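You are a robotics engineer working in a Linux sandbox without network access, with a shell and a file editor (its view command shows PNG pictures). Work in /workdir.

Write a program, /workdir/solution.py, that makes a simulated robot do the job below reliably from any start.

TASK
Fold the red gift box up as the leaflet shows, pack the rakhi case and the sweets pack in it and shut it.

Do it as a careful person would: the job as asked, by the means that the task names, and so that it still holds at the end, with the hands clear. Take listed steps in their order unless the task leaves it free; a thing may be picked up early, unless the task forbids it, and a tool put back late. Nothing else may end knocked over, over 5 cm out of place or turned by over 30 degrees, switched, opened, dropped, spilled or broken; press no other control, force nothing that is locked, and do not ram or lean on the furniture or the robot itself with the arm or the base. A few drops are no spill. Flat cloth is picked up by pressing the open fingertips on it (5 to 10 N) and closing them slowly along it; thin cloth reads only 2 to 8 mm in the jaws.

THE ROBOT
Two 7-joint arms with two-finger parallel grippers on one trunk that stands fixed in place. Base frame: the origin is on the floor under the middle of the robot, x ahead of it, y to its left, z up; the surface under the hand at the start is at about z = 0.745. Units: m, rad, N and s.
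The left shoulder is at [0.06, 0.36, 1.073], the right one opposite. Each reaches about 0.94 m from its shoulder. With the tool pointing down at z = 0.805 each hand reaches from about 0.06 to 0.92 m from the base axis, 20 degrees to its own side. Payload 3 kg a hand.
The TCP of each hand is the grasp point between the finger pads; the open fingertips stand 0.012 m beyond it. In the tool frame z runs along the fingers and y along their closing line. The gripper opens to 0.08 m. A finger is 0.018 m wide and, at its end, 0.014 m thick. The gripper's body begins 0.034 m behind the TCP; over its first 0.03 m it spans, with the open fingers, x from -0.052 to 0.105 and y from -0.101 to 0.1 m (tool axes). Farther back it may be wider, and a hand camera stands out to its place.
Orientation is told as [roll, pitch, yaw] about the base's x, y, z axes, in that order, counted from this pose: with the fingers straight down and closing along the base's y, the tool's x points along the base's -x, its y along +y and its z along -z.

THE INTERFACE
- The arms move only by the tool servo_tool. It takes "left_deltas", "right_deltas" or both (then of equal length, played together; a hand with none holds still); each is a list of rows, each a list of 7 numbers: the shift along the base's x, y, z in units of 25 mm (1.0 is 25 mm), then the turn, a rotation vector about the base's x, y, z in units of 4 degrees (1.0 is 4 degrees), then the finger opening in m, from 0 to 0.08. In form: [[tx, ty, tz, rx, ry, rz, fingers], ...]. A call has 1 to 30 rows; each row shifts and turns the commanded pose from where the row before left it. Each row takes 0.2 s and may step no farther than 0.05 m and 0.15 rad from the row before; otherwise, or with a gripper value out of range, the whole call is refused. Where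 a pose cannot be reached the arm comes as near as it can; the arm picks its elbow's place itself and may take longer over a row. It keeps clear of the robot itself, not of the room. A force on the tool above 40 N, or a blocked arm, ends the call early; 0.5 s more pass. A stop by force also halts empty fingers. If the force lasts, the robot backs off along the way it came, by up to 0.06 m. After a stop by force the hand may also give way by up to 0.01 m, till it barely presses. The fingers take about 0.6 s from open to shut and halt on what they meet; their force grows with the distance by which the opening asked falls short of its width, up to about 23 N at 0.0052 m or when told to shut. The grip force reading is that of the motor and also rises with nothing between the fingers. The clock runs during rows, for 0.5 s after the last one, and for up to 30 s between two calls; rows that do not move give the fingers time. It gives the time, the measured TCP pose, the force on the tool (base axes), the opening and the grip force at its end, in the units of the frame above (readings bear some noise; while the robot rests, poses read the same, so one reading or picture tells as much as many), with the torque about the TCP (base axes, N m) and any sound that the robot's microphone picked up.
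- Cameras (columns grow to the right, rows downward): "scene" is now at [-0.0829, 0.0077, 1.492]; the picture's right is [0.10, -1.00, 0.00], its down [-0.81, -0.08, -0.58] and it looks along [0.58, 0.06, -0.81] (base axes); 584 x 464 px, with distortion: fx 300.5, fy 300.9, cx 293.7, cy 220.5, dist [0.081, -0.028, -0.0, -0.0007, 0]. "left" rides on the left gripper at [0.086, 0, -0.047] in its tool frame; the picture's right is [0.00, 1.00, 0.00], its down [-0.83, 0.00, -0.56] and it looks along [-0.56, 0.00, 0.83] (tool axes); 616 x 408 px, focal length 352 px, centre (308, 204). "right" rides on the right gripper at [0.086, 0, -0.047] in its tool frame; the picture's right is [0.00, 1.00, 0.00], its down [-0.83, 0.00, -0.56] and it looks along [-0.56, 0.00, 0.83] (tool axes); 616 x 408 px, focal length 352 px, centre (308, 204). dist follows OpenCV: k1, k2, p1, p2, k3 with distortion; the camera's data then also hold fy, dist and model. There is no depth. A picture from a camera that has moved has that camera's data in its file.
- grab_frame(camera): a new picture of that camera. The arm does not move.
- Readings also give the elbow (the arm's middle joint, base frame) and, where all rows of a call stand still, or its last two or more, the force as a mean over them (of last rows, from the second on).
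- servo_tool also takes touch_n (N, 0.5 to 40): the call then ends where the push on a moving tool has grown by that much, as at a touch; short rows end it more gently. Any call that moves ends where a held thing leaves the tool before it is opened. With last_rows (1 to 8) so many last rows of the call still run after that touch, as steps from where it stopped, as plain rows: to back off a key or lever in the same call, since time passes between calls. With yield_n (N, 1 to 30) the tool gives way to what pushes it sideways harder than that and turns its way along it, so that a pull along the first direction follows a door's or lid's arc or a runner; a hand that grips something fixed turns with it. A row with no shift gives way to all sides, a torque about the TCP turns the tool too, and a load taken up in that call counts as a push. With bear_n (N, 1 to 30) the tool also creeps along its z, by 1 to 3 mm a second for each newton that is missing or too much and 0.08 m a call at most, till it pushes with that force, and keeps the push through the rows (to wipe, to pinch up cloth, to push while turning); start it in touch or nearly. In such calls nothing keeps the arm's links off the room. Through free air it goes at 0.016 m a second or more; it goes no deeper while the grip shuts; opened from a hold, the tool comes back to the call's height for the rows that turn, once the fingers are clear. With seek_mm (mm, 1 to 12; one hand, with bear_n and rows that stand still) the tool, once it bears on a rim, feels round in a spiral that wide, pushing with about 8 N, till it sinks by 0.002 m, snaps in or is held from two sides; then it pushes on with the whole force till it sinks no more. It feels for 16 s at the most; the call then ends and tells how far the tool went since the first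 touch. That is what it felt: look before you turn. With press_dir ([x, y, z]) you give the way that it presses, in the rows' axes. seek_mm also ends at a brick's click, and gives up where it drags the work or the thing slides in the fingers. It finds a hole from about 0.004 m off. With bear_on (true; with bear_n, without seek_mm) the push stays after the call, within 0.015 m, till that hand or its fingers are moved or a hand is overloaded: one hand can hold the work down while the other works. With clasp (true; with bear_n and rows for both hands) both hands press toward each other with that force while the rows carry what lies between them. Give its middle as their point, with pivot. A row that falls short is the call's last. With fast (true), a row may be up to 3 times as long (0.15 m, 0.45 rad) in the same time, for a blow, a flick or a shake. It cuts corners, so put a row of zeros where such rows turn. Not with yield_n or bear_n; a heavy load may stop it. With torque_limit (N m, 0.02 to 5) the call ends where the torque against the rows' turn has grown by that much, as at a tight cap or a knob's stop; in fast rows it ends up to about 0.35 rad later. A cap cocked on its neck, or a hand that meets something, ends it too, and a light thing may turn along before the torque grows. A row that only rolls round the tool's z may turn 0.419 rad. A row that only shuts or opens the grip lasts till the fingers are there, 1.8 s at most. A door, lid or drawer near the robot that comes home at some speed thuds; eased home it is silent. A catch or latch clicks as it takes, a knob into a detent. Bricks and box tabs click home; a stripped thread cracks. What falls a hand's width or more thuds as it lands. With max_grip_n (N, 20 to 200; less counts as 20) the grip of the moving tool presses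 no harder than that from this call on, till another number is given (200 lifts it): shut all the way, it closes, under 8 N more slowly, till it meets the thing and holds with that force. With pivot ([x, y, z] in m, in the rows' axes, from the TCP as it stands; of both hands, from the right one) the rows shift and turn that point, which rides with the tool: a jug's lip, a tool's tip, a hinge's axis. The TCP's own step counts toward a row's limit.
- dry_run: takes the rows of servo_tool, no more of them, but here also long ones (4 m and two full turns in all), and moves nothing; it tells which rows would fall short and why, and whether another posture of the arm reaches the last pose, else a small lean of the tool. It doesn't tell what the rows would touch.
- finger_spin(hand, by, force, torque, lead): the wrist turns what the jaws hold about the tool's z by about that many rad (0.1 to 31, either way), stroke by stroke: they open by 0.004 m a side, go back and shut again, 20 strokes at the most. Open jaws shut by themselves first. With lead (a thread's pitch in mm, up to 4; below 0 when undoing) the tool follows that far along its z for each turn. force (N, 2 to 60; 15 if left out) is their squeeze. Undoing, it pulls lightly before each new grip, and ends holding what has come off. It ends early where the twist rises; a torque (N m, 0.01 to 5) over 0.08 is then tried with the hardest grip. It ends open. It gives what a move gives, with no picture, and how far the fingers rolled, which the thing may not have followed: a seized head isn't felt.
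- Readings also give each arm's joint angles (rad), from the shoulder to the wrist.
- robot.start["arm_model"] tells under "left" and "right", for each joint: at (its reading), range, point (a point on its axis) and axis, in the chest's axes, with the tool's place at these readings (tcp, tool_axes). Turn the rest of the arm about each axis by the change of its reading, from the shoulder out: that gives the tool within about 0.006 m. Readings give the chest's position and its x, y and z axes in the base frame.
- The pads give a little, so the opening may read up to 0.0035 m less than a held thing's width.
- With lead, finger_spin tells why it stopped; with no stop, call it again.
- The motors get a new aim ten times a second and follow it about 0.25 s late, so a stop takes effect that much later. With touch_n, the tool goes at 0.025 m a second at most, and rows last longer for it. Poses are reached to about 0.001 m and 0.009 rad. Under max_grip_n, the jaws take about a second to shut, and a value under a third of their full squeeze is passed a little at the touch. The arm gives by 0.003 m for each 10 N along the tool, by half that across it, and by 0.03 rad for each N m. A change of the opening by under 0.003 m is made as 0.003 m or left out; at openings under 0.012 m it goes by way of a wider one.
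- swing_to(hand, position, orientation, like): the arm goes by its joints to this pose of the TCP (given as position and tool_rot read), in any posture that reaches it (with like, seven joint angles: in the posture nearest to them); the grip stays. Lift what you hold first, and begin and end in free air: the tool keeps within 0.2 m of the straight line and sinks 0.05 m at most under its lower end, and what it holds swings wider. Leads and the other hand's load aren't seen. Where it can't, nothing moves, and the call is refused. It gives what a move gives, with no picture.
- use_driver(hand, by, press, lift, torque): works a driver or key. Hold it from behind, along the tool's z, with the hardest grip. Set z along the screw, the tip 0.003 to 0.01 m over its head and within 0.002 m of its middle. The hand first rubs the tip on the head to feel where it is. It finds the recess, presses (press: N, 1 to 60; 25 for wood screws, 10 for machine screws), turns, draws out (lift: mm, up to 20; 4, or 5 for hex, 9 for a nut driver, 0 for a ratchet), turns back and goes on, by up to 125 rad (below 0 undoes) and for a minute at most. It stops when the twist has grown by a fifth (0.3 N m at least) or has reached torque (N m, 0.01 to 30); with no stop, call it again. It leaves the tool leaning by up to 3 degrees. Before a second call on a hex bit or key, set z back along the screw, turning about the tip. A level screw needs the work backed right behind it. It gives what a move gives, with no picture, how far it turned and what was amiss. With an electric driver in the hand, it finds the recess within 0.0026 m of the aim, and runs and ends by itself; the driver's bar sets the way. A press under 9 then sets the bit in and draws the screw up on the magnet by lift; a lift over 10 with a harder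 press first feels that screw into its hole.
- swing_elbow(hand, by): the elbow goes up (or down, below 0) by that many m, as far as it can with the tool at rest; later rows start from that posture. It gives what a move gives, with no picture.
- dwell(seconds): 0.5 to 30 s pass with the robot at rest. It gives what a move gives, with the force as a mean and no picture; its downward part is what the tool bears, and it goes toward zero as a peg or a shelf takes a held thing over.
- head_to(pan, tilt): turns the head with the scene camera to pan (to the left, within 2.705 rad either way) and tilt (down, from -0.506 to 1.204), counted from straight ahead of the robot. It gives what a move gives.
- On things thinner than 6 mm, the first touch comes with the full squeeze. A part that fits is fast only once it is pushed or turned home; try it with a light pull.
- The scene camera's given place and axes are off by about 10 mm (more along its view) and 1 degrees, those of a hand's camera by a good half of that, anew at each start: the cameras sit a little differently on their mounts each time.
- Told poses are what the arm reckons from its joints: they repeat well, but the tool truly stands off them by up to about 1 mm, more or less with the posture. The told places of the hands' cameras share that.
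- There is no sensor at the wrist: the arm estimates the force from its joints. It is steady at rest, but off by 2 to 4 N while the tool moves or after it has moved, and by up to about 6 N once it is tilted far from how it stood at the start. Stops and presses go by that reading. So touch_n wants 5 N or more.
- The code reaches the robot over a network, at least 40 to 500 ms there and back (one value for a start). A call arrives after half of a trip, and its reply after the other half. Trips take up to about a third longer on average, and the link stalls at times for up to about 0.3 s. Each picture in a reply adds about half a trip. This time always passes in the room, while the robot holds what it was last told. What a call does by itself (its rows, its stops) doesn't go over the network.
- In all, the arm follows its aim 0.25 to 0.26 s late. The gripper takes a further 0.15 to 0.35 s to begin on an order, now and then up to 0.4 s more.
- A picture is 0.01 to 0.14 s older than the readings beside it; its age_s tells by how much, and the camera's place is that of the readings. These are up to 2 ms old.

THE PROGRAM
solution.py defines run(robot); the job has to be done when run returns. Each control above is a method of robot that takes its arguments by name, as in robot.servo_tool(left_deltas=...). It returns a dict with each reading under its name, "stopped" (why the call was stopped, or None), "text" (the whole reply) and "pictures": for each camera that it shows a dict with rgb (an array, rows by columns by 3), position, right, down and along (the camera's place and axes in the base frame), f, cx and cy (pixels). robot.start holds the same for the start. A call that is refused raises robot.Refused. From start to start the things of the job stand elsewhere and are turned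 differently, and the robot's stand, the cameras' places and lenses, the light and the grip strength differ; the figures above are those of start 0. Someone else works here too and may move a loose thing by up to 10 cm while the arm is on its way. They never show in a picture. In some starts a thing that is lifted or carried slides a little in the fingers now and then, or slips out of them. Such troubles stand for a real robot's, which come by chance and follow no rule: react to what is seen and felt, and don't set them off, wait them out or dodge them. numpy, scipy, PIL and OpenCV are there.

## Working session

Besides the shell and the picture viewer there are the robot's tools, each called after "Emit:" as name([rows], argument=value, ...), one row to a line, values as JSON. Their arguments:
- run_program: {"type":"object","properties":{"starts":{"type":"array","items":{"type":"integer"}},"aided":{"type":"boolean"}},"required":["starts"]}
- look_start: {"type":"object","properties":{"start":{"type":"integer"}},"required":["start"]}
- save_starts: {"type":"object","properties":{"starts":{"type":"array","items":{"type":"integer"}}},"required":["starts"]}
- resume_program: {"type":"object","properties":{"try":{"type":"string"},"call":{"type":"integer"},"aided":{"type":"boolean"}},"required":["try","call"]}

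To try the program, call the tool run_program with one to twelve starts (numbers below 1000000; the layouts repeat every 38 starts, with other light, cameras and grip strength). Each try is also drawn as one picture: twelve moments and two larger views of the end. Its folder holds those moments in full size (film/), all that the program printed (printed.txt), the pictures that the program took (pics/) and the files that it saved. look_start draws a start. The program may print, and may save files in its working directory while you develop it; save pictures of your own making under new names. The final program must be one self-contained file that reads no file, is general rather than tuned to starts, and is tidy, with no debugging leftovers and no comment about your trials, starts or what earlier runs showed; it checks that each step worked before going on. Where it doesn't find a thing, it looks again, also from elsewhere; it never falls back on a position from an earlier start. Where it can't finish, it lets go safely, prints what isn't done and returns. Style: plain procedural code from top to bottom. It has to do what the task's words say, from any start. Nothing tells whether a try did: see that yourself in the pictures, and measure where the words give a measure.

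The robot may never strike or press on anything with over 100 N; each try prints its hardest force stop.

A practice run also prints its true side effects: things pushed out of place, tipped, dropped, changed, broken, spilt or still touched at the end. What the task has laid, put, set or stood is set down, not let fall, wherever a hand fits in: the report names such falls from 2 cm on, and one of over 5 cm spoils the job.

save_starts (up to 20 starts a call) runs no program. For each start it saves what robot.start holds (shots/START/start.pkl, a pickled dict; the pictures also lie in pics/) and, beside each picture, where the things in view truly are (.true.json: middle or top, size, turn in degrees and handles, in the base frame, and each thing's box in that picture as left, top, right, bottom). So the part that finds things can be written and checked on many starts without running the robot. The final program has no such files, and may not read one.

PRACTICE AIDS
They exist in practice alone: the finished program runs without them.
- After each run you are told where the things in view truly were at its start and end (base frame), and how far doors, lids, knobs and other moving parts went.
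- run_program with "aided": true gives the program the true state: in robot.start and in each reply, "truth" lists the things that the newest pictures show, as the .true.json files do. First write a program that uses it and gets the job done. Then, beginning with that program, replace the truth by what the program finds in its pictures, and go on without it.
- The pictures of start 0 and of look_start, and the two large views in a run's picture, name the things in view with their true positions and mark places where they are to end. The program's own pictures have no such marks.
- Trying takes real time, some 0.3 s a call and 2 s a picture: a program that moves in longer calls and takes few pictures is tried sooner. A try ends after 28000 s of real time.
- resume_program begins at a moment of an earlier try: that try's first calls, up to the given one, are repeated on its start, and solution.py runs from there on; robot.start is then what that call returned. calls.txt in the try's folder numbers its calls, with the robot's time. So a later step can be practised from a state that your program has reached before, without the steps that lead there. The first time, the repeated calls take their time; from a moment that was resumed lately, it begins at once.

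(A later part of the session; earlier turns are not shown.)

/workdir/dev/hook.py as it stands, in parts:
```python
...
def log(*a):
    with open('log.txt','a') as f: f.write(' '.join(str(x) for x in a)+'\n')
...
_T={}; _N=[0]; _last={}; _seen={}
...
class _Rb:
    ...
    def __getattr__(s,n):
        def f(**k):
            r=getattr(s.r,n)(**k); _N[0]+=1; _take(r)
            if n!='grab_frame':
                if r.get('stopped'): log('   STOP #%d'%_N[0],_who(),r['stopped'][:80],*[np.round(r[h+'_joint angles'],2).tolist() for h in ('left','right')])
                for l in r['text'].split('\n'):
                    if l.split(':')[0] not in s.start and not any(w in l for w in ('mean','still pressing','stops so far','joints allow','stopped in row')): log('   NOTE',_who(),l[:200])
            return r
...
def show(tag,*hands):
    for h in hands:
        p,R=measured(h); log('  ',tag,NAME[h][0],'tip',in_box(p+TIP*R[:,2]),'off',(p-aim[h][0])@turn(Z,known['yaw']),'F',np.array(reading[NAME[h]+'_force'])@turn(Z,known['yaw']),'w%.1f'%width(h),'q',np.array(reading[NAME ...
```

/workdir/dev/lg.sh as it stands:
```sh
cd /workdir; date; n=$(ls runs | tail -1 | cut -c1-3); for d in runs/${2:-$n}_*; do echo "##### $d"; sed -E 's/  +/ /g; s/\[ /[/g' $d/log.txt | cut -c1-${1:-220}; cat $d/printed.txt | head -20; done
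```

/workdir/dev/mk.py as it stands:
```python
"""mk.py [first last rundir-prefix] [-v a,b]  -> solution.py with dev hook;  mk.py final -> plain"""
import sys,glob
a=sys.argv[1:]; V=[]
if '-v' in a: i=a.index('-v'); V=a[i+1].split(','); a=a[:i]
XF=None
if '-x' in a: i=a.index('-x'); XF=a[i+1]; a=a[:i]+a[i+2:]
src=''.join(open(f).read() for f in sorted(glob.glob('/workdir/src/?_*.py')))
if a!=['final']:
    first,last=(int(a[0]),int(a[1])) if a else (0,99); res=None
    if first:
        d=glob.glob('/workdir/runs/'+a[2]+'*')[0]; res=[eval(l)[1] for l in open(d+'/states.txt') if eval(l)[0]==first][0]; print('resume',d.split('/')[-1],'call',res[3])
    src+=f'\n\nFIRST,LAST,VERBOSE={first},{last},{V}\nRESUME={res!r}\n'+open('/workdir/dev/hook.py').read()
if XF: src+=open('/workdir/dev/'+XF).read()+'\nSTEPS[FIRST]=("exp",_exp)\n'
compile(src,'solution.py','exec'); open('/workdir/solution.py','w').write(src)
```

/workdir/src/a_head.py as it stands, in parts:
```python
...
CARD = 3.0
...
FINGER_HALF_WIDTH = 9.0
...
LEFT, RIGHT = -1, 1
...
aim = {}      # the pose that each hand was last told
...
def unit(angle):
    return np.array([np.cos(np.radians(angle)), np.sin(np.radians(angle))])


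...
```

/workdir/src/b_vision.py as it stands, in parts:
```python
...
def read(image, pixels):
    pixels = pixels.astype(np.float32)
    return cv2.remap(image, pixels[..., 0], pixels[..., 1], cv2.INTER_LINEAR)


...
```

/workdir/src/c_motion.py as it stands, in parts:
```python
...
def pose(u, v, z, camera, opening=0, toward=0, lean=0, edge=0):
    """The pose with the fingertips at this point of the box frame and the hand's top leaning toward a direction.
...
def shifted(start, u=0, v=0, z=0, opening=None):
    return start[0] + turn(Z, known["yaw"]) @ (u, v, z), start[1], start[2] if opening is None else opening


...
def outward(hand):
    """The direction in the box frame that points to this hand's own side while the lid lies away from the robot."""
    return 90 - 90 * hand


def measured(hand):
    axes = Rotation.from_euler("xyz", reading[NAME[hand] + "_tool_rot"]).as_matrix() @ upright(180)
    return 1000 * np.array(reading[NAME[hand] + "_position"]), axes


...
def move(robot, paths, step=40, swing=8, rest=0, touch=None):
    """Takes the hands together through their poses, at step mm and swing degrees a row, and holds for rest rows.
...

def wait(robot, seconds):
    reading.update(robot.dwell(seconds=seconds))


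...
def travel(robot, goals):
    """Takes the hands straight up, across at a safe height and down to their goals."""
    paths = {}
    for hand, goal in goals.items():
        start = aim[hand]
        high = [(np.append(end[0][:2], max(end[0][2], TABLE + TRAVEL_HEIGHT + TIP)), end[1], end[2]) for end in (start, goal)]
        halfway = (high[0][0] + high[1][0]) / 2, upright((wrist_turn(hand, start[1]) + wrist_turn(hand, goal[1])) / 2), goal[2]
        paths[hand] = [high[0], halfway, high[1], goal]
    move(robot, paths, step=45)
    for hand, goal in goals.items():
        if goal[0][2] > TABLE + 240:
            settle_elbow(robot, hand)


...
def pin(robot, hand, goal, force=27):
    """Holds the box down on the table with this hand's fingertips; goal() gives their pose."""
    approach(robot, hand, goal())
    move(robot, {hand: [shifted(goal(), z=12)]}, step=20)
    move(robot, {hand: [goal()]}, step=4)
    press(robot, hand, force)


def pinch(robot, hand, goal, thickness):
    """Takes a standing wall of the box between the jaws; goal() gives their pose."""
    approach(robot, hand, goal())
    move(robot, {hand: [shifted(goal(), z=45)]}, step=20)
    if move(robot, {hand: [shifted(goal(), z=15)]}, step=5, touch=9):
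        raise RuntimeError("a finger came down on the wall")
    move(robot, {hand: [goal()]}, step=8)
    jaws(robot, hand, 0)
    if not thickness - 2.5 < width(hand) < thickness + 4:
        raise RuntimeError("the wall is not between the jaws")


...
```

```bash
cd /workdir && bash dev/lg.sh 200
```

```text
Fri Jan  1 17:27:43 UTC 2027
##### runs/058_start28
== step 1 clear_table t=61 call=30
== step 2 square_up t=116 call=60
 #62 glance right [0.5 -0.5 0. ] box(449,-32,-122) err(0.6,-1.3,0.5)
#69 t=133 survey ok=0.91 box(459,3,-91) err(-0.4,-0.2,-0.3) 0.1s
== step 3 raise_sides t=133 call=69
 #71 glance right [-0.4 0.1 0. ] box(458,3,-91) err(-0.9,-0.1,-0.3)
 #72 pin r[90.9 -0.2 18.5] F[1.8 1.3 0.7] w80.0 
 #73 pin r[90.8 0.1 6.5] F[1. 1.3 1.8] w80.0 
 #74 press r[90.9 -0.4 5.6] F[0.3 2.6 22.1] w79.7 
 #76 crease_side l[-109.1 -0.1 14.2] F[0. -0.2 0.4] w49.5 
 #77 crease_side l[-100.6 -0.4 2.4] F[-7.8 -0.2 2. ] w50.7 
 #78 crease_side l[-83.4 -0.3 79.1] F[-1. -0.1 -0.1] w49.5 
 #79 crease_side l[-93.6 -0.4 41.1] F[-1.3 -0.2 0.5] w49.5 
 #80 lift_off r[91.5 -0.8 13.5] F[1.4 1.2 0.6] w80.0 
 #81 lift_off r[91.7 -1. 178.1] F[0.7 1.5 -0.9] w80.0 
#84 t=169 survey ok=0.92 box(457,3,-91) err(-0.6,-0.5,-0.3) LS=-0/0 RS=-1/0 0.2s
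 #86 glance right [-0.8 0.6 0. ] box(457,3,-91) err(-1.4,0.1,-0.3)
 #87 pin r[90.9 0.2 18.5] F[-0.1 1.3 0. ] w80.0 
 #88 pin r[90.7 0.4 6.5] F[1.9 2.5 2.4] w80.0 
 #89 press r[90.6 -1. 5.5] F[1.5 2.5 21.9] w80.0 
 #91 crease_side l[-110.5 0.2 14.8] F[-0.7 -0.4 0.7] w49.5 
 #92 crease_side l[-100.5 -0.4 2.7] F[-4. 0. -0.2] w50.2 
 #93 crease_side l[-84.4 -0. 79.8] F[-1.7 -0.9 -0.6] w49.5 
 #94 crease_side l[-95.5 -0.2 42.2] F[-0.8 1. 1.2] w49.5 
 #95 lift_off r[91. -1.7 14.2] F[0.1 0.4 -0.2] w80.0 
 #96 lift_off r[91.2 -1.2 178.9] F[-1. 1.2 0.1] w80.0 
#99 t=206 survey ok=0.91 box(457,2,-91) err(-0.4,0.3,-0.3) LS=1/1 RS=-1/0 0.3s
 #101 glance right [-0.3 0.2 -0.1] box(456,3,-91) err(-0.7,0.6,-0.4)
 #102 pin r[90.3 -0.4 19.5] F[0.3 1.9 0.3] w80.0 
 #103 pin r[90. -1. 7.5] F[1.6 2.1 0.2] w80.0 
 #104 press r[90.2 -1. 5.5] F[2.4 4.3 20. ] w79.7 
 #106 crease_side l[-111. -0. 16.1] F[-0.4 -0.5 0.7] w49.5 
 #107 crease_side l[-100.8 0.1 3.8] F[-3.7 0.1 -0.1] w50.2 
 #108 crease_side l[-85.2 -0.4 80.3] F[-0.5 0.3 0. ] w49.5 
 #109 crease_side l[-95.9 0.1 43.1] F[-1.2 -1. -0.3] w49.5 
 #110 lift_off r[89.4 -1.9 14.2] F[1.2 0.6 0. ] w80.0 
 #111 lift_off r[90.7 -2. 180.7] F[-1.2 2. 1.4] w80.0 
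#114 t=243 survey ok=0.91 box(456,2,-91) err(-0.4,0.1,-0.5) LS=1/1 RS=-1/-0 0.3s
 #116 glance right [-0.6 -0. 0. ] box(455,2,-91) err(-1.0,0.1,-0.4)
 #117 pin r[90.4 -1.2 19.8] F[2.1 1. 2.5] w80.0 
 #118 pin r[90.7 -1.3 8.7] F[1.1 0.9 2.1] w80.0 
 #119 press r[90.9 -2.1 5.5] F[-0.8 2. 17.1] w80.0 
 #121 crease_side l[-111.1 0.4 16.7] F[0. -0.8 1.5] w49.5 
 #122 crease_side l[-101.1 0.5 4.6] F[-4.4 -0.8 0. ] w50.2 
 #123 crease_side l[-84.6 0.1 81.1] F[-1.3 -0.9 0. ] w49.5 
 #124 crease_side l[-95.8 0.2 43.5] F[0.5 -0.3 0.7] w49.5 
 #125 lift_off r[91.4 -3.6 15.7] F[2. -0.2 0.5] w80.0 
 #126 lift_off r[91. -3.9 180.9] F[2.5 1.6 0.7] w80.0 
#129 t=280 survey ok=0.90 box(455,2,-92) err(-0.4,-0.2,0.5) LS=1/1 RS=-1/0 0.2s
 #131 glance right [-0.9 0.4 -0. ] box(454,2,-92) err(-1.3,0.1,0.5)
 #132 pin r[89.9 -2.1 21.1] F[2.2 2.1 1.6] w80.0 
 #133 pin r[90.4 -1.7 9.2] F[1.5 0.2 0.3] w80.0 
 #134 press r[90.1 -3. 5.4] F[0.9 0. 14.2] w80.0 
 #136 crease_side l[-110.3 0.9 17.3] F[-0.1 -1.4 0.2] w49.5 
 #137 crease_side l[-99. 1. 6.3] F[-0.1 -0.5 -0.4] w49.5 
 #138 crease_side l[-84.2 1.1 82.1] F[-0.3 0.4 0.4] w49.5 
 #139 crease_side l[-95.6 1. 45. ] F[0.5 -0.3 0.1] w49.5 
 #140 lift_off r[89.4 -4.5 16.6] F[0.6 0.4 -0.7] w80.0 
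 #141 lift_off r[90. -5. 181.4] F[-0.3 2.9 1.5] w80.0 
#145 t=319 survey ok=0.91 box(454,1,-92) err(-0.1,-0.5,0.4) LS=0/1 RS=-1/0 0.3s
 #147 glance left [-0.6 0.1 -0. ] box(453,2,-92) err(-0.7,-0.4,0.4)
 #150 press l[-44.9 0.5 2.7] F[-5. 0.6 23.9] w79.4 
 #152 glance right [-0.5 0.3 -0.1] box(453,2,-92) err(-1.2,-0.1,0.4)
 #153 fold r[139.8 -2.3 17.1] F[1.7 3.2 1.2] w0.0 
 #154 fold r[138.3 -2.6 6. ] F[1.4 2.2 0.2] w0.0 
 NOTE fold<raise_sides the right forearm leant on something, up to 36 N
 NOTE fold<raise_sides hardest press of base, trunk or arm so far: 35 N
 #155 fold r[61.5 -1.3 25.4] F[0.4 1. 2.6] w0.0 
 NOTE wait<fold the right forearm leant on something, up to 33 N
 NOTE wait<fold hardest press of base, trunk or arm so far: 35 N
 NOTE fold<raise_sides the left forearm leant on something, up to 27 N
 NOTE fold<raise_sides hardest press of base, trunk or arm so far: 35 N
 #157 fold r[110.2 -2.7 32.9] F[-0.3 2.2 -2.2] w0.0 
 NOTE fold<raise_sides hardest press of base, trunk or arm so far: 35 N
 #158 fold r[124.3 -2.2 92.6] F[2.1 3.4 0.4] w0.0 
 NOTE lift_off<raise_sides hardest press of base, trunk or arm so far: 35 N
 NOTE lift_off<raise_sides hardest press of base, trunk or arm so far: 35 N
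 NOTE travel<travel hardest press of base, trunk or arm so far: 35 N
#163 t=361 survey ok=0.91 box(453,1,-91) err(0.1,-0.2,0.5) RS=-0/0 RFE=0/0 RBE=0/0 0.5s
 NOTE travel<travel hardest press of base, trunk or arm so far: 35 N
 #165 glance left [-0.5 0.3 -0. ] box(453,1,-92) err(-0.4,0.1,0.5)
 NOTE pin<hold_floor hardest press of base, trunk or arm so far: 35 N
 NOTE pin<hold_floor hardest press of base, trunk or arm so far: 35 N
 NOTE press<pin hardest press of base, trunk or arm so far: 35 N
 #168 press l[-44.5 -0. 2.6] F[-6.1 -0.4 27.2] w79.2 
 NOTE travel<travel hardest press of base, trunk or arm so far: 35 N
 #170 glance right [-0.5 -0. 0. ] box(452,1,-92) err(-0.9,0.1,0.5)
 NOTE fold<raise_sides hardest press of base, trunk or arm so far: 35 N
 #171 fold r[140.1 -3. 17.7] F[1.4 1.9 0.9] w0.0 
 NOTE fold<raise_sides hardest press of base, trunk or arm so far: 35 N
 #172 fold r[138.1 -2.7 5.6] F[2.3 2.5 1. ] w0.0 
 NOTE fold<raise_sides hardest press of base, trunk or arm so far: 35 N
 #173 fold r[61.5 -2.5 23.5] F[1.2 -0.5 1.7] w0.0 
 NOTE wait<fold hardest press of base, trunk or arm so far: 35 N
 NOTE fold<raise_sides hardest press of base, trunk or arm so far: 35 N
 #175 fold r[110.2 -3. 32.6] F[0.5 2.5 1.2] w0.0 
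 NOTE fold<raise_sides hardest press of base, trunk or arm so far: 35 N
 #176 fold r[126. -2.3 92.5] F[1. 1.6 0.2] w0.0 
 NOTE lift_off<raise_sides hardest press of base, trunk or arm so far: 35 N
 NOTE lift_off<raise_sides hardest press of base, trunk or arm so far: 35 N
 NOTE travel<travel hardest press of base, trunk or arm so far: 35 N
 NOTE settle_elbow<settle_elbow hardest press of base, trunk or arm so far: 35 N
#182 t=405 survey ok=0.91 box(452,0,-92) err(-0.6,0.2,0.4) RS=-1/0 RFE=0/0 RBE=0/0 0.5s
 NOTE travel<travel hardest press of base, trunk or arm so far: 35 N
 #184 glance left [-0.6 0.2 0. ] box(452,0,-92) err(-1.2,0.4,0.4)
 NOTE pin<hold_floor hardest press of base, trunk or arm so far: 35 N
 NOTE pin<hold_floor hardest press of base, trunk or arm so far: 35 N
 NOTE press<pin hardest press of base, trunk or arm so far: 35 N
 #187 press l[-44.7 0.7 2.5] F[-4.8 0.1 26.9] w79.6 
 NOTE travel<travel hardest press of base, trunk or arm so far: 35 N
 #189 glance right [-0.3 -0.2 0. ] box(452,0,-92) err(-1.5,0.2,0.4)
 NOTE fold<raise_sides hardest press of base, trunk or arm so far: 35 N
 #190 fold r[140.6 -0.7 14.4] F[-0.7 1. 2.7] w0.0 
 NOTE fold<raise_sides hardest press of base, trunk or arm so far: 35 N
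 #191 fold r[138.7 -0.7 2.3] F[1.5 0.8 1.6] w0.0 
 NOTE fold<raise_sides hardest press of base, trunk or arm so far: 35 N
 #192 fold r[61. -0.6 20.8] F[2.3 2. 2.1] w0.0 
 NOTE wait<fold hardest press of base, trunk or arm so far: 35 N
 NOTE fold<raise_sides hardest press of base, trunk or arm so far: 35 N
 #194 fold r[110.5 -1. 29.7] F[-1.8 3.4 1.3] w0.0 
 NOTE fold<raise_sides hardest press of base, trunk or arm so far: 35 N
 #195 fold r[125.6 -0.6 90.3] F[0.9 3. 1.8] w0.0 
 NOTE lift_off<raise_sides hardest press of base, trunk or arm so far: 35 N
 NOTE lift_off<raise_sides hardest press of base, trunk or arm so far: 35 N
 NOTE travel<travel hardest press of base, trunk or arm so far: 35 N
 NOTE settle_elbow<settle_elbow hardest press of base, trunk or arm so far: 35 N
#201 t=447 survey ok=0.91 box(452,-0,-92) err(-0.1,-0.4,0.4) RS=-1/0 RFE=0/0 RBE=0/0 0.5s
 NOTE travel<travel hardest press of base, trunk or arm so far: 35 N
 #203 glance left [-0.4 0.1 0. ] box(452,-0,-92) err(-0.5,-0.4,0.4)
 NOTE pin<hold_floor hardest press of base, trunk or arm so far: 35 N
 NOTE pin<hold_floor hardest press of base, trunk or arm so far: 35 N
 NOTE press<pin hardest press of base, trunk or arm so far: 35 N
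 #206 press l[-44.7 0.6 2.6] F[-5.5 -0.6 26.4] w79.6 
 NOTE travel<travel hardest press of base, trunk or arm so far: 35 N
 #208 glance right [-0.4 -0.1 -0. ] box(451,-0,-92) err(-0.9,0.5,0.4)
 NOTE fold<raise_sides hardest press of base, trunk or arm so far: 35 N
 #209 fold r[139.6 -0.4 14.2] F[1.4 1.9 0.7] w0.0 
 NOTE fold<raise_sides hardest press of base, trunk or arm so far: 35 N
 #210 fold r[138.5 -0.2 2.2] F[1.1 1.8 3.2] w0.0 
 NOTE fold<raise_sides hardest press of base, trunk or arm so far: 35 N
 #211 fold r[60.7 -0.4 20.2] F[0.2 -0.5 1.2] w0.0 
 NOTE wait<fold hardest press of base, trunk or arm so far: 35 N
 NOTE fold<raise_sides hardest press of base, trunk or arm so far: 35 N
 #213 fold r[109.2 -1.2 29.4] F[-0.4 1.4 1.5] w0.0 
 NOTE fold<raise_sides hardest press of base, trunk or arm so far: 35 N
 #214 fold r[124.8 0. 88.6] F[0.7 0.1 1.1] w0.0 
 NOTE lift_off<raise_sides hardest press of base, trunk or arm so far: 35 N
 NOTE lift_off<raise_sides hardest press of base, trunk or arm so far: 35 N
 NOTE travel<travel hardest press of base, trunk or arm so far: 35 N
#219 t=490 survey ok=0.91 box(452,-1,-92) err(-0.3,-0.1,0.3) RS=-1/0 RFE=0/0 RBE=0/0 0.5s
FAIL RuntimeError('the right side does not stay up')
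 NOTE let_go hardest press of base, trunk or arm so far: 35 N
 NOTE let_go hardest press of base, trunk or arm so far: 35 N
 NOTE travel<travel hardest press of base, trunk or arm so far: 35 N
END box(452,-1,-92) err(-0.3,-0.1,0.3) LS=1 RS=0 LFE=-0 RFE=0 LBE=-0 RBE=0 FW=1 WT=-0 IW=-0 BW=-0 LID=-0 LW=0 RW=1 FL=0 edge 241.0
Stopped while raising the sides: the right side does not stay up. Not done: raising the sides, turning the ears in, rolling the front wall, creasing the lid, raising the back wall, folding the wings, folding the flap, end.
```

View /workdir/runs/058_start28/film.png

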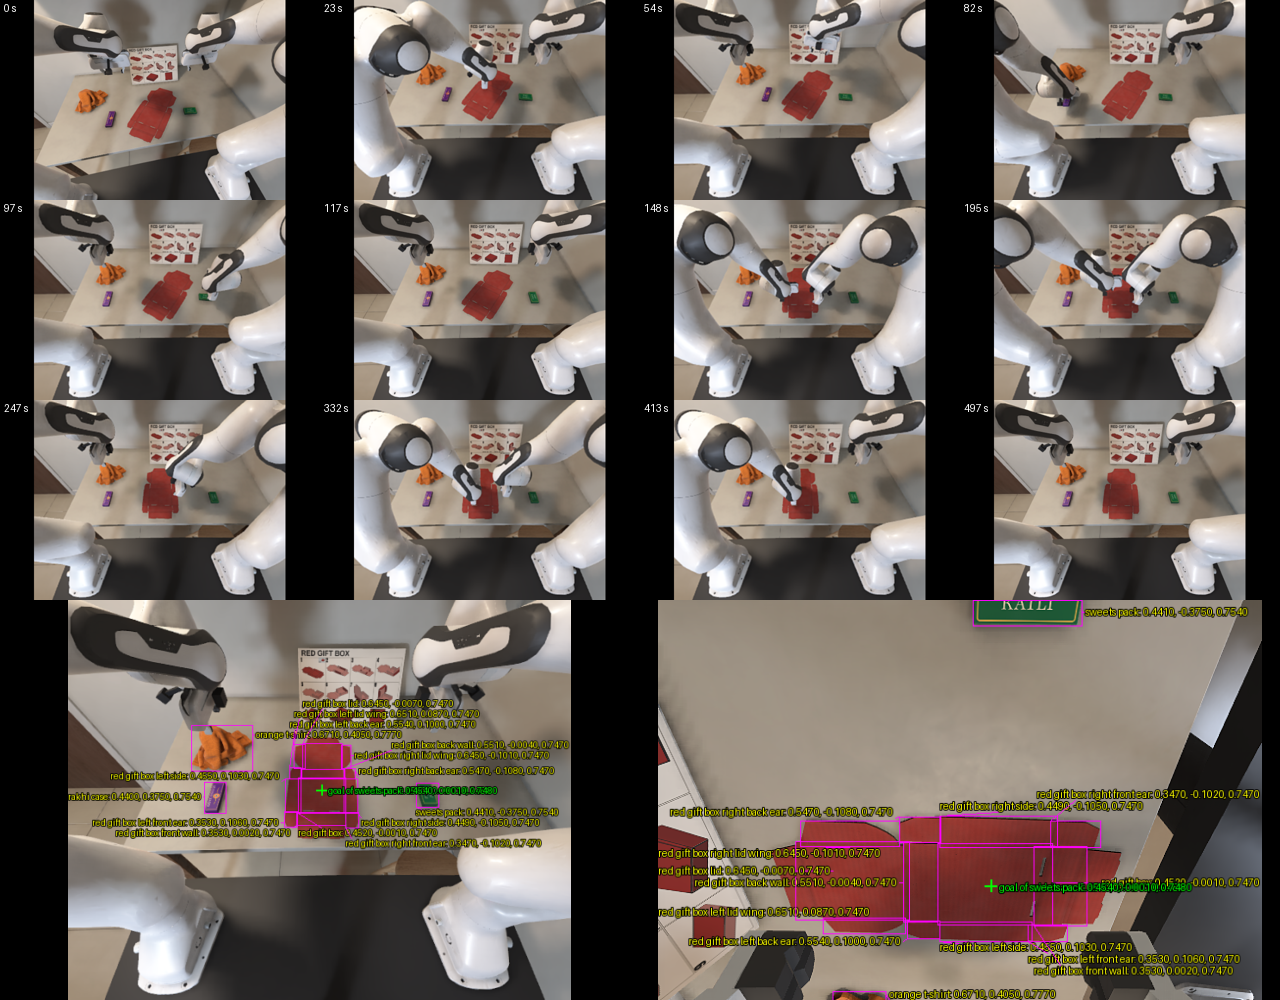

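```bash
cd /workdir; sed -i "s/'stopped in row'))/'stopped in row','hardest press'))/" dev/hook.py; ls runs | tail -8; for r in 055 056; do bash dev/lg.sh 160 $r | head -50; done; ls runs/058_start28 runs/058_start28/film; sed -n 28,55p runs/058_start28/calls.txt | cut -c1-120
```

```text
051_start16
052_start16
053_start16
054_start16
055_start16
056_start28
057_start28
058_start28
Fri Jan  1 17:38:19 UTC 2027
##### runs/055_start16
== step 3 _exp t=173 call=81
 sq l tip [-100.7 0.1 2.2] off [-2.5 0.1 0.5] F [-5.6 -1.2 2.6] w51.3 q [0.5 0.5 0. 2.5 0.2 0.2 0.3] 
 1 l tip [-100.6 -0.2 5. ] off [-2.6 -0.2 -0.3] F [-4.2 -0.8 0. ] w51.1 q [0.5 0.5 0. 2.5 0.2 0.2 0.3] 
 2 l tip [-100.6 0. 8.6] off [-2.7 -0. -0.2] F [-3.3 -1.8 0.8] w51.1 q [0.5 0.4 0. 2.5 0.2 0.2 0.3] RS=2
 4 l tip [-100.1 0.1 15.4] off [-2.5 -0. -0.6] F [-4.6 -1.6 0.2] w51.3 q [0.6 0.4 0. 2.5 0.2 0.2 0.3] RS=4
 7 l tip [-98.8 -0.1 26.5] off [-2.3 -0.1 -0.1] F [-4.3 -1.4 1.7] w51.5 q [0.6 0.4 0. 2.5 0.2 0.3 0.3] RS=6 BW=2
 10 l tip [-97.6 -0.2 37.4] off [-2.6 -0.3 0.2] F [-5.3 0. 0. ] w51.3 q [0.6 0.4 -0. 2.5 0.2 0.3 0.4] LS=2 RS=9
 14 l tip [-94.2 -0.3 51.1] off [-2.2 -0.3 -0.1] F [-6.4 -0.1 1.5] w51.5 q [0.6 0.3 -0. 2.5 0.2 0.3 0.4] RS=13 FW=2 BW=4
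 18 l tip [-90.5 -0.4 64.5] off [-2.4 -0.4 -0.4] F [-5.9 -0.7 0.9] w51.5 q [0.6 0.3 -0. 2.5 0.1 0.3 0.4] LS=5 RS=16
 22 l tip [-85.9 -0.6 78. ] off [-2.7 -0.7 -0.3] F [-4. -0.8 -0.2] w51.3 q [0.6 0.2 -0. 2.5 0.1 0.4 0.4] RS=20 BW=6 RW=2
 rel l tip [-109.5 0. 44.3] off [0. -0.1 0.6] F [1.4 -0.5 2.4] w50.0 q [0.5 0.3 0. 2.5 0.2 0.3 0.3] LS=1 RS=2 FW=0 BW=0
#115 t=226 survey ok=0.90 box(458,12,-93) err(-0.4,-0.3,0.2) LS=-0/1 RS=5/6 0.2s
 #117 glance glance<approach True [-2.6 -0.5 -0. ] box(455,11,-93) err(-3.0,-0.7,0.2)
 sq r tip [99.7 0.1 2.3] off [1.9 0.1 0.6] F [8.7 -1. 4.1] w51.5 q [0.4 0.5 0.2 2.5 -0.1 0.2 0.7] RS=5
 1 r tip [99.6 0.1 4.2] off [1.8 0.1 -1.1] F [7.2 -0.6 -1. ] w51.3 q [0.4 0.5 0.2 2.5 -0.1 0.2 0.7] RS=8
 2 r tip [99. -0. 8.5] off [1.3 -0. -0.3] F [7. -0.5 -2.2] w51.1 q [0.4 0.5 0.2 2.5 -0.1 0.2 0.7] 
 4 r tip [98.7 -0.3 15.4] off [1.4 -0.3 -0.6] F [6.5 -1.9 -0.7] w50.9 q [0.4 0.4 0.2 2.5 -0.1 0.2 0.7] LS=3
 7 r tip [97.9 -0.3 25.3] off [1.6 -0.3 -1.3] F [6.5 1.2 -2.3] w51.1 q [0.4 0.4 0.2 2.5 -0.1 0.2 0.7] LS=5 RS=10 BW=2
 10 r tip [96.1 -0.2 36.5] off [1.4 -0.2 -0.7] F [5.8 0.3 -0.9] w50.9 q [0.3 0.4 0.2 2.5 -0.1 0.3 0.7] LS=8
 14 r tip [92.5 -0.2 51.2] off [0.8 -0.2 0.1] F [6.2 -1.5 -0.9] w50.9 q [0.3 0.3 0.2 2.5 -0.1 0.3 0.7] LS=12 RS=12 BW=4
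 18 r tip [88.8 -0.3 64.1] off [1. -0.3 -0.7] F [6.8 -0.4 -2. ] w50.9 q [0.3 0.3 0.3 2.5 -0.1 0.3 0.7] LS=16 FW=2
 22 r tip [83.7 -0.3 78.4] off [0.8 -0.3 0.2] F [5.5 0.4 -1.4] w50.8 q [0.3 0.3 0.3 2.5 -0.1 0.4 0.7] LS=20 BW=6 LW=2
 rel r tip [108.2 -0.5 44.5] off [-1. -0.5 0.9] F [0.6 -0.4 -0.6] w50.0 q [0.3 0.3 0.2 2.5 -0.1 0.3 0.7] LS=2 RS=8 BW=0
#148 t=278 survey ok=0.88 box(456,12,-93) err(0.3,0.2,0.3) LS=4/5 RS=8/8 0.2s
== step 4 turn_ears_in t=278 call=148
END box(456,12,-93) err(0.3,0.2,0.3) LS=5 RS=8 LFE=0 RFE=1 LBE=0 RBE=0 FW=1 WT=-0 IW=0 BW=0 LID=-0 LW=2 RW=1 edge 299.0
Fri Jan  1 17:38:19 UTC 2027
##### runs/056_start28
== step 0 look_around t=0 call=0
FAIL Refused('0.0801 is not a number from 0 to 0.08')
END box(0,0,0) err(-448.0,31.0,123.0) LS=0 RS=0 LFE=-0 RFE=-0 LBE=0 RBE=0 FW=-0 WT=-0 BW=-0 LID=0 LW=0 RW=0 FL=0 edge None
Stopped while finding the blank: 0.0801 is not a number from 0 to 0.08. Not done: finding the blank, making room, laying the blank straight, raising the sides, turning the ears in, end.
runs/058_start28:
calls.txt
film
film.png
log.txt
pics
printed.txt
solution.py
states.txt

runs/058_start28/film:
00_0s.png
01_23s.png
02_54s.png
03_82s.png
04_97s.png
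05_117s.png
06_148s.png
07_195s.png
08_247s.png
09_332s.png
10_413s.png
11_497s.png
28 57.1 s servo_tool
29 57.6 s grab_frame
30 61.3 s servo_tool
31 63.0 s servo_tool
32 63.5 s grab_frame
33 67.7 s servo_tool
34 68.1 s grab_frame
35 69.9 s servo_tool
36 70.3 s grab_frame
37 72.1 s servo_tool
38 74.0 s servo_tool
39 76.3 s servo_tool
40 77.7 s servo_tool
41 80.7 s servo_tool
42 82.0 s servo_tool
43 84.1 s servo_tool
44 88.6 s servo_tool
45 89.0 s grab_frame
46 90.9 s servo_tool
47 91.3 s grab_frame
48 93.9 s servo_tool
49 94.3 s grab_frame
50 96.3 s servo_tool
51 96.7 s grab_frame
52 98.5 s servo_tool
53 100.4 s servo_tool
54 102.5 s servo_tool
55 103.8 s servo_tool
```

```bash
cd /workdir && python3 - <<'E'
import re
p='src/c_motion.py'; s=open(p).read()
s=s.replace('''def wait(robot, seconds):''','''def glide(robot, paths, step=20):
    """Moves through free air and takes the hands' readings as their new aim, so that small errors do not add up."""
    move(robot, paths, step=step)
    for hand in paths:
        aim[hand] = (*measured(hand), aim[hand][2])


def wait(robot, seconds):''')
s=s.replace('''    move(robot, paths, step=45)
''','''    glide(robot, paths, step=45)
''')
s=s.replace('''    move(robot, {hand: [shifted(goal(), z=12)]}, step=20)
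    move(robot, {hand: [goal()]}, step=4)''','''    glide(robot, {hand: [shifted(goal(), z=12)]})
    move(robot, {hand: [goal()]}, step=4)''')
s=s.replace("move(robot, {hand: [shifted(goal(), z=45)]}, step=20)","glide(robot, {hand: [shifted(goal(), z=45)]})")
open(p,'w').write(s)
E
cat > dev/x1.py <<'E'

def _exp(robot):
    side=RIGHT
    pin(robot, side, lambda: pose(99 * side, 0, CARD, outward(side), 80, outward(side), 21, FINGER_HALF_WIDTH), force=23)
    show('pin',side)
    reach=208
    def lifter(angle, gap, z0, lean=3.5):
        out, up = (reach + gap) * unit(angle)
        return pose(side * (81.5 - out), 0, up + z0, -90, 50, outward(-side), lean, 25)
    travel(robot, {-side: shifted(lifter(0, 8,0), z=70)})
    show('hi',-side)
    for z0,sq,slow,lean in ((0.2,3.5,0,3.5),(0.2,3.5,1,3.5),(-1,3.5,0,3.5),(1.0,3.5,1,3.5),(-1,3.5,1,0),(-1,3.5,1,8),(-1,6,0,3.5),(1.6,6,1,3.5)):
        L=lambda a,g: lifter(a,g,z0,lean)
        a0=aim[-side]
        move(robot, {-side: [shifted(L(0, 8), z=12)]}, step=20); show('pre',-side)
        glide(robot, {-side: [shifted(L(0, 8), z=12)]})
        move(robot, {-side: [L(0, 5), L(0, -sq), L(0, -sq)]}, step=3); show('sq %s'%((z0,sq,slow,lean),),-side)
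        if slow:
            for a in (1,2,4): move(robot, {-side: [L(a,-sq)]}, step=2)
        else: move(robot, {-side: [L(a,-sq) for a in (0.4,1,2,3,4)]}, step=8)
        robot.grab_frame(camera='scene'); show('  4deg',-side); log('     RS',_T['right side']['now'],_T['red gift box']['tilt'])
        move(robot, {-side: [L(1,-sq),L(1,8)]}, step=4)
    raise SystemExit
E
python3 dev/mk.py 3 99 058 -x x1.py
```

```text
resume 058_start28 call 69
```

Emit:
resume_program(try="058_start28", call=69, aided=true)

```text
start 28: the program ran to its end; ended at 237 s after 64 calls; force stops 0; side effects: post box right side is still touched; picture: runs/059_start28/film.png
truly, at the start (base frame, m): red gift box middle [0.448, -0.031, 0.746], turned -123.0 degrees; rakhi case middle [0.478, 0.246, 0.754], turned 172.0 degrees; red gift box inside top [0.45, -0.032, 0.748], turned -123.0 degrees; sweets pack middle [0.444, -0.319, 0.754], turned -96.0 degrees; red gift box right lid wing middle [0.563, -0.216, 0.746], turned to 0.0 degrees (shut 90.0, open 0.0); red gift box left side middle [0.504, 0.056, 0.746], turned to 0.0 degrees (shut 90.0, open 0.0); red gift box left back ear middle [0.587, 0.003, 0.746], turned to 0.0 degrees (shut 90.0, open 0.0); red gift box left front ear middle [0.419, 0.111, 0.746], turned to -0.0 degrees (shut 90.0, open 0.0); red gift box right back ear middle [0.476, -0.172, 0.746], turned to 0.0 degrees (shut 90.0, open 0.0); red gift box lid flap middle [0.687, -0.183, 0.746], turned to 0.0 degrees (shut 90.0, open 0.0); red gift box lid middle [0.611, -0.135, 0.746], turned to 0.0 degrees (shut 90.0, open 0.0); red gift box left lid wing middle [0.664, -0.058, 0.746], turned to 0.0 degrees (shut 90.0, open 0.0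); red gift box back wall middle [0.532, -0.085, 0.746], turned to -0.0 degrees (shut 90.0, open 0.0); orange t-shirt middle [0.671, 0.405, 0.777], its own corners (two of the hem, then the upper outer ends) [[0.592, 0.4, 0.746], [0.664, 0.408, 0.746], [0.72, 0.306, 0.746], [0.616, 0.482, 0.746]], the middle of its top edge [0.755, 0.382, 0.75], 20% lying open; red gift box front wall middle [0.365, 0.022, 0.746], turned to -0.0 degrees (shut 90.0, open 0.0); red gift box right side middle [0.392, -0.119, 0.746], turned to 0.0 degrees (shut 90.0, open 0.0)
truly, at the end (base frame, m): red gift box middle [0.458, 0.001, 0.747], turned -91.0 degrees; rakhi case middle [0.44, 0.375, 0.754], turned 180.0 degrees; red gift box inside top [0.46, 0.001, 0.748], turned -91.0 degrees; sweets pack middle [0.441, -0.375, 0.754], turned 180.0 degrees; red gift box right side middle [0.456, -0.103, 0.746], turned to -0.0 degrees (shut 90.0, open 0.0); red gift box left side middle [0.46, 0.105, 0.747], turned to 0.9 degrees (shut 90.0, open 0.0); red gift box left back ear middle [0.559, 0.103, 0.747], turned to 0.0 degrees (shut 90.0, open 0.0); red gift box right back ear middle [0.554, -0.105, 0.747], turned to 0.1 degrees (shut 90.0, open 0.0); red gift box right front ear middle [0.354, -0.1, 0.747], turned to 0.0 degrees (shut 90.0, open 0.0); red gift box left front ear middle [0.359, 0.108, 0.747], turned to 0.0 degrees (shut 90.0, open 0.0); red gift box front wall middle [0.359, 0.003, 0.747], turned to 0.6 degrees (shut 90.0, open 0.0); red gift box back wall middle [0.557, -0.001, 0.747], turned to 0.0 degrees (shut 90.0, open 0.0); red gift box wall top middle [0.333, 0.004, 0.747], turned to -0.0 degrees (shut 90.0, open 0.0); red gift box inner wall middle [0.307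, 0.005, 0.747], turned to -0.0 degrees (shut 90.0, open 0.0); red gift box right lid wing middle [0.652, -0.097, 0.747], turned to 0.2 degrees (shut 90.0, open 0.0); red gift box left lid wing middle [0.656, 0.091, 0.747], turned to 0.0 degrees (shut 90.0, open 0.0)
truly, parts that move: red gift box right lid wing turns from 90 (shut) to 0 (open) degrees: 0 at the start, 0 to 0.2 on the way, 0.2 at the end; red gift box left side turns from 90 (shut) to 0 (open) degrees: 0 at the start, 0 to 0.9 on the way, 0.9 at the end; red gift box left back ear turns from 90 (shut) to 0 (open) degrees: 0 at the start, 0 to 0 on the way, 0 at the end; red gift box left front ear turns from 90 (shut) to 0 (open) degrees: -0 at the start, -0 to -0 on the way, 0 at the end; red gift box right back ear turns from 90 (shut) to 0 (open) degrees: 0 at the start, 0 to 0.1 on the way, 0.1 at the end; red gift box lid flap turns from 90 (shut) to 0 (open) degrees: 0 at the start, 0 to 0 on the way, 0 at the end; red gift box lid turns from 90 (shut) to 0 (open) degrees: 0 at the start, 0 to 0 on the way, 0 at the end; red gift box left lid wing turns from 90 (shut) to 0 (open) degrees: 0 at the start, 0 to 0 on the way, 0 at the end
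```

```bash
cd /workdir && bash dev/lg.sh 130
```

```text
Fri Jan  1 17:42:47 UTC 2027
##### runs/059_start28
== step 3 _exp t=134 call=69
 pin r tip [90.6 -0.3 5.6] off [0. 2.3 8.1] F [2.3 3.7 19.2] w80.0 q [0.4 0.5 0.2 2.4 1.3 0.2 -2.2] 
 hi l tip [-108.8 -0.4 72.1] off [0. 0. 0.] F [-1. -0.2 -0.7] w49.5 q [0.3 0.3 0.2 2.5 -0. 0.3 0.5] 
 pre l tip [-109.4 0.5 13.4] off [0.2 0.5 -0.3] F [-1.6 -0. 1.4] w49.5 q [0.3 0.4 0.2 2.5 -0.1 0.2 0.6] 
 sq (0.2, 3.5, 0, 3.5) l tip [-100.8 0.4 2.2] off [-2.7 0.4 0.5] F [-6.2 -0.3 0.5] w50.5 q [0.4 0.5 0.2 2.5 -0.1 0.2 0.6] 
 4deg l tip [-100. 0.6 15.4] off [-2.4 0.6 -0.6] F [-7. -0.6 0.8] w50.7 q [0.4 0.4 0.2 2.5 -0.1 0.2 0.6] RS=4
 RS 3.5 4
 pre l tip [-109.9 -0.1 13.9] off [-0.3 -0.1 0.2] F [-0.2 -0.5 -0.2] w49.5 q [0.3 0.4 0.2 2.5 -0.1 0.2 0.6] RS=-0
 sq (0.2, 3.5, 1, 3.5) l tip [-100.5 0.5 2.2] off [-2.4 0.5 0.5] F [-7.1 0.5 2. ] w50.7 q [0.4 0.5 0.2 2.5 -0.1 0.2 0.6] 
 4deg l tip [-100.1 0.4 15.7] off [-2.5 0.4 -0.3] F [-5.7 -0.1 -0.5] w50.3 q [0.4 0.4 0.2 2.5 -0.1 0.2 0.6] RS=4
 RS 3.7 4
 pre l tip [-109.5 0.3 13.4] off [0.1 0.4 0.9] F [-1.4 -0.6 -0.4] w49.5 q [0.3 0.4 0.2 2.5 -0.1 0.2 0.6] RS=-0
 sq (-1, 3.5, 0, 3.5) l tip [-100.5 0.2 2.1] off [-2.3 0.2 1.6] F [-6.8 -0.2 6.5] w50.5 q [0.4 0.5 0.1 2.5 -0.1 0.2 0.6] 
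 4deg l tip [-100.3 0.2 13.2] off [-2.7 0.2 -1.6] F [-5.2 -0.1 -1. ] w50.3 q [0.4 0.4 0.2 2.5 -0.1 0.2 0.6] RS=3
 RS 3.1 3
 pre l tip [-110. 0.1 14.1] off [-0.4 0.1 -0.4] F [-0.2 -1. 0.2] w49.5 q [0.3 0.4 0.2 2.5 -0.1 0.2 0.6] RS=-0
 sq (1.0, 3.5, 1, 3.5) l tip [-100.2 -0.4 2.2] off [-2.1 -0.4 -0.3] F [-8.3 -0.4 1.6] w50.7 q [0.4 0.5 0.2 2.5 -0.1 0.2 0.6] 
 4deg l tip [-100. -0.2 16.1] off [-2.4 -0.2 -0.7] F [-4.4 -0.5 -0.9] w50.3 q [0.4 0.4 0.2 2.5 -0.1 0.2 0.6] RS=4
 RS 3.7 4
 pre l tip [-109.2 -0.5 11.3] off [0.3 -0.5 0.3] F [-0.3 -0.4 -0.6] w49.5 q [0.4 0.4 0.1 2.5 -0.1 0.3 0.6] RS=-0
 sq (-1, 3.5, 1, 0) l tip [-101.1 1.2 2.5] off [-3.1 1.2 3.5] F [-10.1 -2.2 10.2] w49.3 q [0.5 0.5 0.1 2.4 -0.1 0.2 0.6] 
 4deg l tip [-98.1 0.3 13.1] off [-0.6 0.4 -0.2] F [-0.6 0.9 -0.5] w49.5 q [0.5 0.4 0.1 2.4 -0.1 0.3 0.6] 
 RS -0.0 0
 pre l tip [-110. 0.2 13.8] off [-0.3 0.2 -0.7] F [-0.6 -0.3 0.5] w49.5 q [0.2 0.4 0.3 2.5 -0. 0.2 0.4] 
 sq (-1, 3.5, 1, 8) l tip [-100. 0.1 4.9] off [-1.7 0.1 2.4] F [-7.2 -0.4 7.1] w50.5 q [0.3 0.5 0.3 2.5 -0. 0.1 0.5] 
 4deg l tip [-97.6 -0.1 17. ] off [0.2 -0.1 0.3] F [-0.3 -0. -0.6] w49.5 q [0.2 0.4 0.3 2.5 -0. 0.2 0.5] 
 RS -0.0 0
 pre l tip [-109.7 0.1 12.5] off [-0.1 0.1 -0. ] F [-1. 0.4 0.9] w49.5 q [0.4 0.4 0.2 2.5 -0.1 0.2 0.5] 
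 sq (-1, 6, 0, 3.5) l tip [-99.7 0.5 2.1] off [-4. 0.4 1.6] F [-10.9 1.3 6.8] w51.3 q [0.4 0.5 0.1 2.5 -0.1 0.2 0.6] 
 4deg l tip [-98.7 -0. 12.9] off [-3.6 -0.1 -1.7] F [-10.1 1.5 0.4] w51.2 q [0.4 0.4 0.1 2.5 -0.1 0.2 0.6] RS=3
 RS 3.0 3
 pre l tip [-109.4 -0.4 15.1] off [0.1 -0.5 -0. ] F [-0.2 0.5 -0.4] w49.5 q [0.4 0.4 0.2 2.5 -0.1 0.2 0.5] RS=-0
 sq (1.6, 6, 1, 3.5) l tip [-99. 0.5 2.5] off [-3.4 0.5 -0.6] F [-7.4 0.2 0.2] w50.7 q [0.4 0.5 0.1 2.4 -0.1 0.2 0.6] 
 4deg l tip [-98.4 0.2 17.3] off [-3.3 0.2 0.1] F [-8.9 -1. -0.3] w50.8 q [0.4 0.4 0.2 2.5 -0.1 0.2 0.6] RS=4
 RS 3.8 4
END box(458,3,-91) err(0.1,1.9,-0.2) LS=1 RS=-0 LFE=0 RFE=0 LBE=0 RBE=0 FW=1 WT=-0 IW=-0 BW=0 LID=0 LW=0 RW=0 edge 241.0
```

```bash
cd /workdir && cat > dev/x1.py <<'E'

def _exp(robot):
    side=RIGHT
    pin(robot, side, lambda: pose(99 * side, 0, CARD, outward(side), 80, outward(side), 21, FINGER_HALF_WIDTH), force=23)
    show('pin',side)
    reach=208
    def lifter(angle, gap, z0, lean=3.5):
        out, up = (reach + gap) * unit(angle)
        return pose(side * (81.5 - out), 0, up + z0, -90, 50, outward(-side), lean, 25)
    travel(robot, {-side: shifted(lifter(0, 8,0), z=70)})
    for z0,sq in ((0.2,3.5),(0.2,6)):
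        L=lambda a,g: lifter(a,g,z0)
        glide(robot, {-side: [shifted(L(0, 8), z=12)]})
        move(robot, {-side: [L(0, 5), L(0, -sq), L(0, -sq)]}, step=3); show('sq %s'%((z0,sq),),-side)
        for g in ((0.4,1,2,3,4,6,8),(10,12,14),(16,18),(20,),(22,),(22,),(22,),(22,),(22,)):
            move(robot, {-side: [L(a,-sq) for a in g]}, step=8)
            robot.grab_frame(camera='scene'); show('  %d'%g[-1],-side); log('     RS',_T['right side']['now'],_T['red gift box']['tilt'])
        move(robot, {-side: [L(a,-sq) for a in (19,16,13,11)]}, step=6)
        robot.grab_frame(camera='scene'); show('  11',-side)
        move(robot, {-side: [L(11,8)]}, step=4)
        robot.grab_frame(camera='scene'); show('  off',-side)
        if _T['right side']['now']>1.5: break
    raise SystemExit
E
python3 dev/mk.py 3 99 058 -x x1.py
```

```text
resume 058_start28 call 69
```

Emit:
resume_program(try="058_start28", call=69, aided=true)

```text
start 28: the program ran to its end; ended at 201 s after 54 calls; force stops 0; side effects: post box right side is still touched; picture: runs/060_start28/film.png
truly, at the start (base frame, m): red gift box middle [0.448, -0.031, 0.746], turned -123.0 degrees; rakhi case middle [0.478, 0.246, 0.754], turned 172.0 degrees; red gift box inside top [0.45, -0.032, 0.748], turned -123.0 degrees; sweets pack middle [0.444, -0.319, 0.754], turned -96.0 degrees; red gift box right lid wing middle [0.563, -0.216, 0.746], turned to 0.0 degrees (shut 90.0, open 0.0); red gift box left side middle [0.504, 0.056, 0.746], turned to 0.0 degrees (shut 90.0, open 0.0); red gift box left back ear middle [0.587, 0.003, 0.746], turned to 0.0 degrees (shut 90.0, open 0.0); red gift box left front ear middle [0.419, 0.111, 0.746], turned to -0.0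 degrees (shut 90.0, open 0.0); red gift box right back ear middle [0.476, -0.172, 0.746], turned to 0.0 degrees (shut 90.0, open 0.0); red gift box lid flap middle [0.687, -0.183, 0.746], turned to 0.0 degrees (shut 90.0, open 0.0); red gift box lid middle [0.611, -0.135, 0.746], turned to 0.0 degrees (shut 90.0, open 0.0); red gift box left lid wing middle [0.664, -0.058, 0.746], turned to 0.0 degrees (shut 90.0, open 0.0); red gift box back wall middle [0.532, -0.085, 0.746], turned to -0.0 degrees (shut 90.0, open 0.0); orange t-shirt middle [0.671, 0.405, 0.777], its own corners (two of the hem, then the upper outer ends) [[0.592, 0.4, 0.746], [0.664, 0.408, 0.746], [0.72, 0.306, 0.746], [0.616, 0.482, 0.746]], the middle of its top edge [0.755, 0.382, 0.75], 20% lying open; red gift box front wall middle [0.365, 0.022, 0.746], turned to -0.0 degrees (shut 90.0, open 0.0); red gift box right side middle [0.392, -0.119, 0.746], turned to 0.0 degrees (shut 90.0, open 0.0)
truly, at the end (base frame, m): red gift box middle [0.458, 0.002, 0.751], turned -91.0 degrees; rakhi case middle [0.44, 0.375, 0.754], turned 180.0 degrees; red gift box inside top [0.459, 0.002, 0.752], turned -91.0 degrees; sweets pack middle [0.441, -0.375, 0.754], turned 180.0 degrees; red gift box right side middle [0.456, -0.102, 0.746], turned to 2.9 degrees (shut 90.0, open 0.0); red gift box left side middle [0.46, 0.106, 0.756], turned to 1.2 degrees (shut 90.0, open 0.0); red gift box right back ear middle [0.554, -0.104, 0.747], turned to 0.2 degrees (shut 90.0, open 0.0); red gift box right front ear middle [0.354, -0.1, 0.747], turned to 0.1 degrees (shut 90.0, open 0.0); red gift box left back ear middle [0.558, 0.104, 0.756], turned to 0.0 degrees (shut 90.0, open 0.0); red gift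 box left front ear middle [0.358, 0.108, 0.756], turned to 0.0 degrees (shut 90.0, open 0.0); red gift box back wall middle [0.557, 0.0, 0.751], turned to 0.2 degrees (shut 90.0, open 0.0); red gift box front wall middle [0.358, 0.004, 0.751], turned to 1.1 degrees (shut 90.0, open 0.0); red gift box wall top middle [0.333, 0.004, 0.751], turned to -0.0 degrees (shut 90.0, open 0.0); red gift box inner wall middle [0.307, 0.005, 0.752], turned to -0.0 degrees (shut 90.0, open 0.0); red gift box right lid wing middle [0.652, -0.096, 0.747], turned to 1.6 degrees (shut 90.0, open 0.0); red gift box left lid wing middle [0.656, 0.092, 0.756], turned to -0.0 degrees (shut 90.0, open 0.0)
truly, parts that move: red gift box right lid wing turns from 90 (shut) to 0 (open) degrees: 0 at the start, 0 to 1.6 on the way, 1.6 at the end; red gift box left side turns from 90 (shut) to 0 (open) degrees: 0 at the start, 0 to 5.4 on the way, 1.2 at the end; red gift box left back ear turns from 90 (shut) to 0 (open) degrees: 0 at the start, 0 to 0 on the way, 0 at the end; red gift box left front ear turns from 90 (shut) to 0 (open) degrees: -0 at the start, -0 to -0 on the way, 0 at the end; red gift box right back ear turns from 90 (shut) to 0 (open) degrees: 0 at the start, 0 to 0.2 on the way, 0.2 at the end; red gift box lid flap turns from 90 (shut) to 0 (open) degrees: 0 at the start, 0 to 0 on the way, 0 at the end; red gift box lid turns from 90 (shut) to 0 (open) degrees: 0 at the start, 0 to 0 on the way, 0 at the end; red gift box left lid wing turns from 90 (shut) to 0 (open) degrees: 0 at the start, 0 to 0 on the way, -0 at the end
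```

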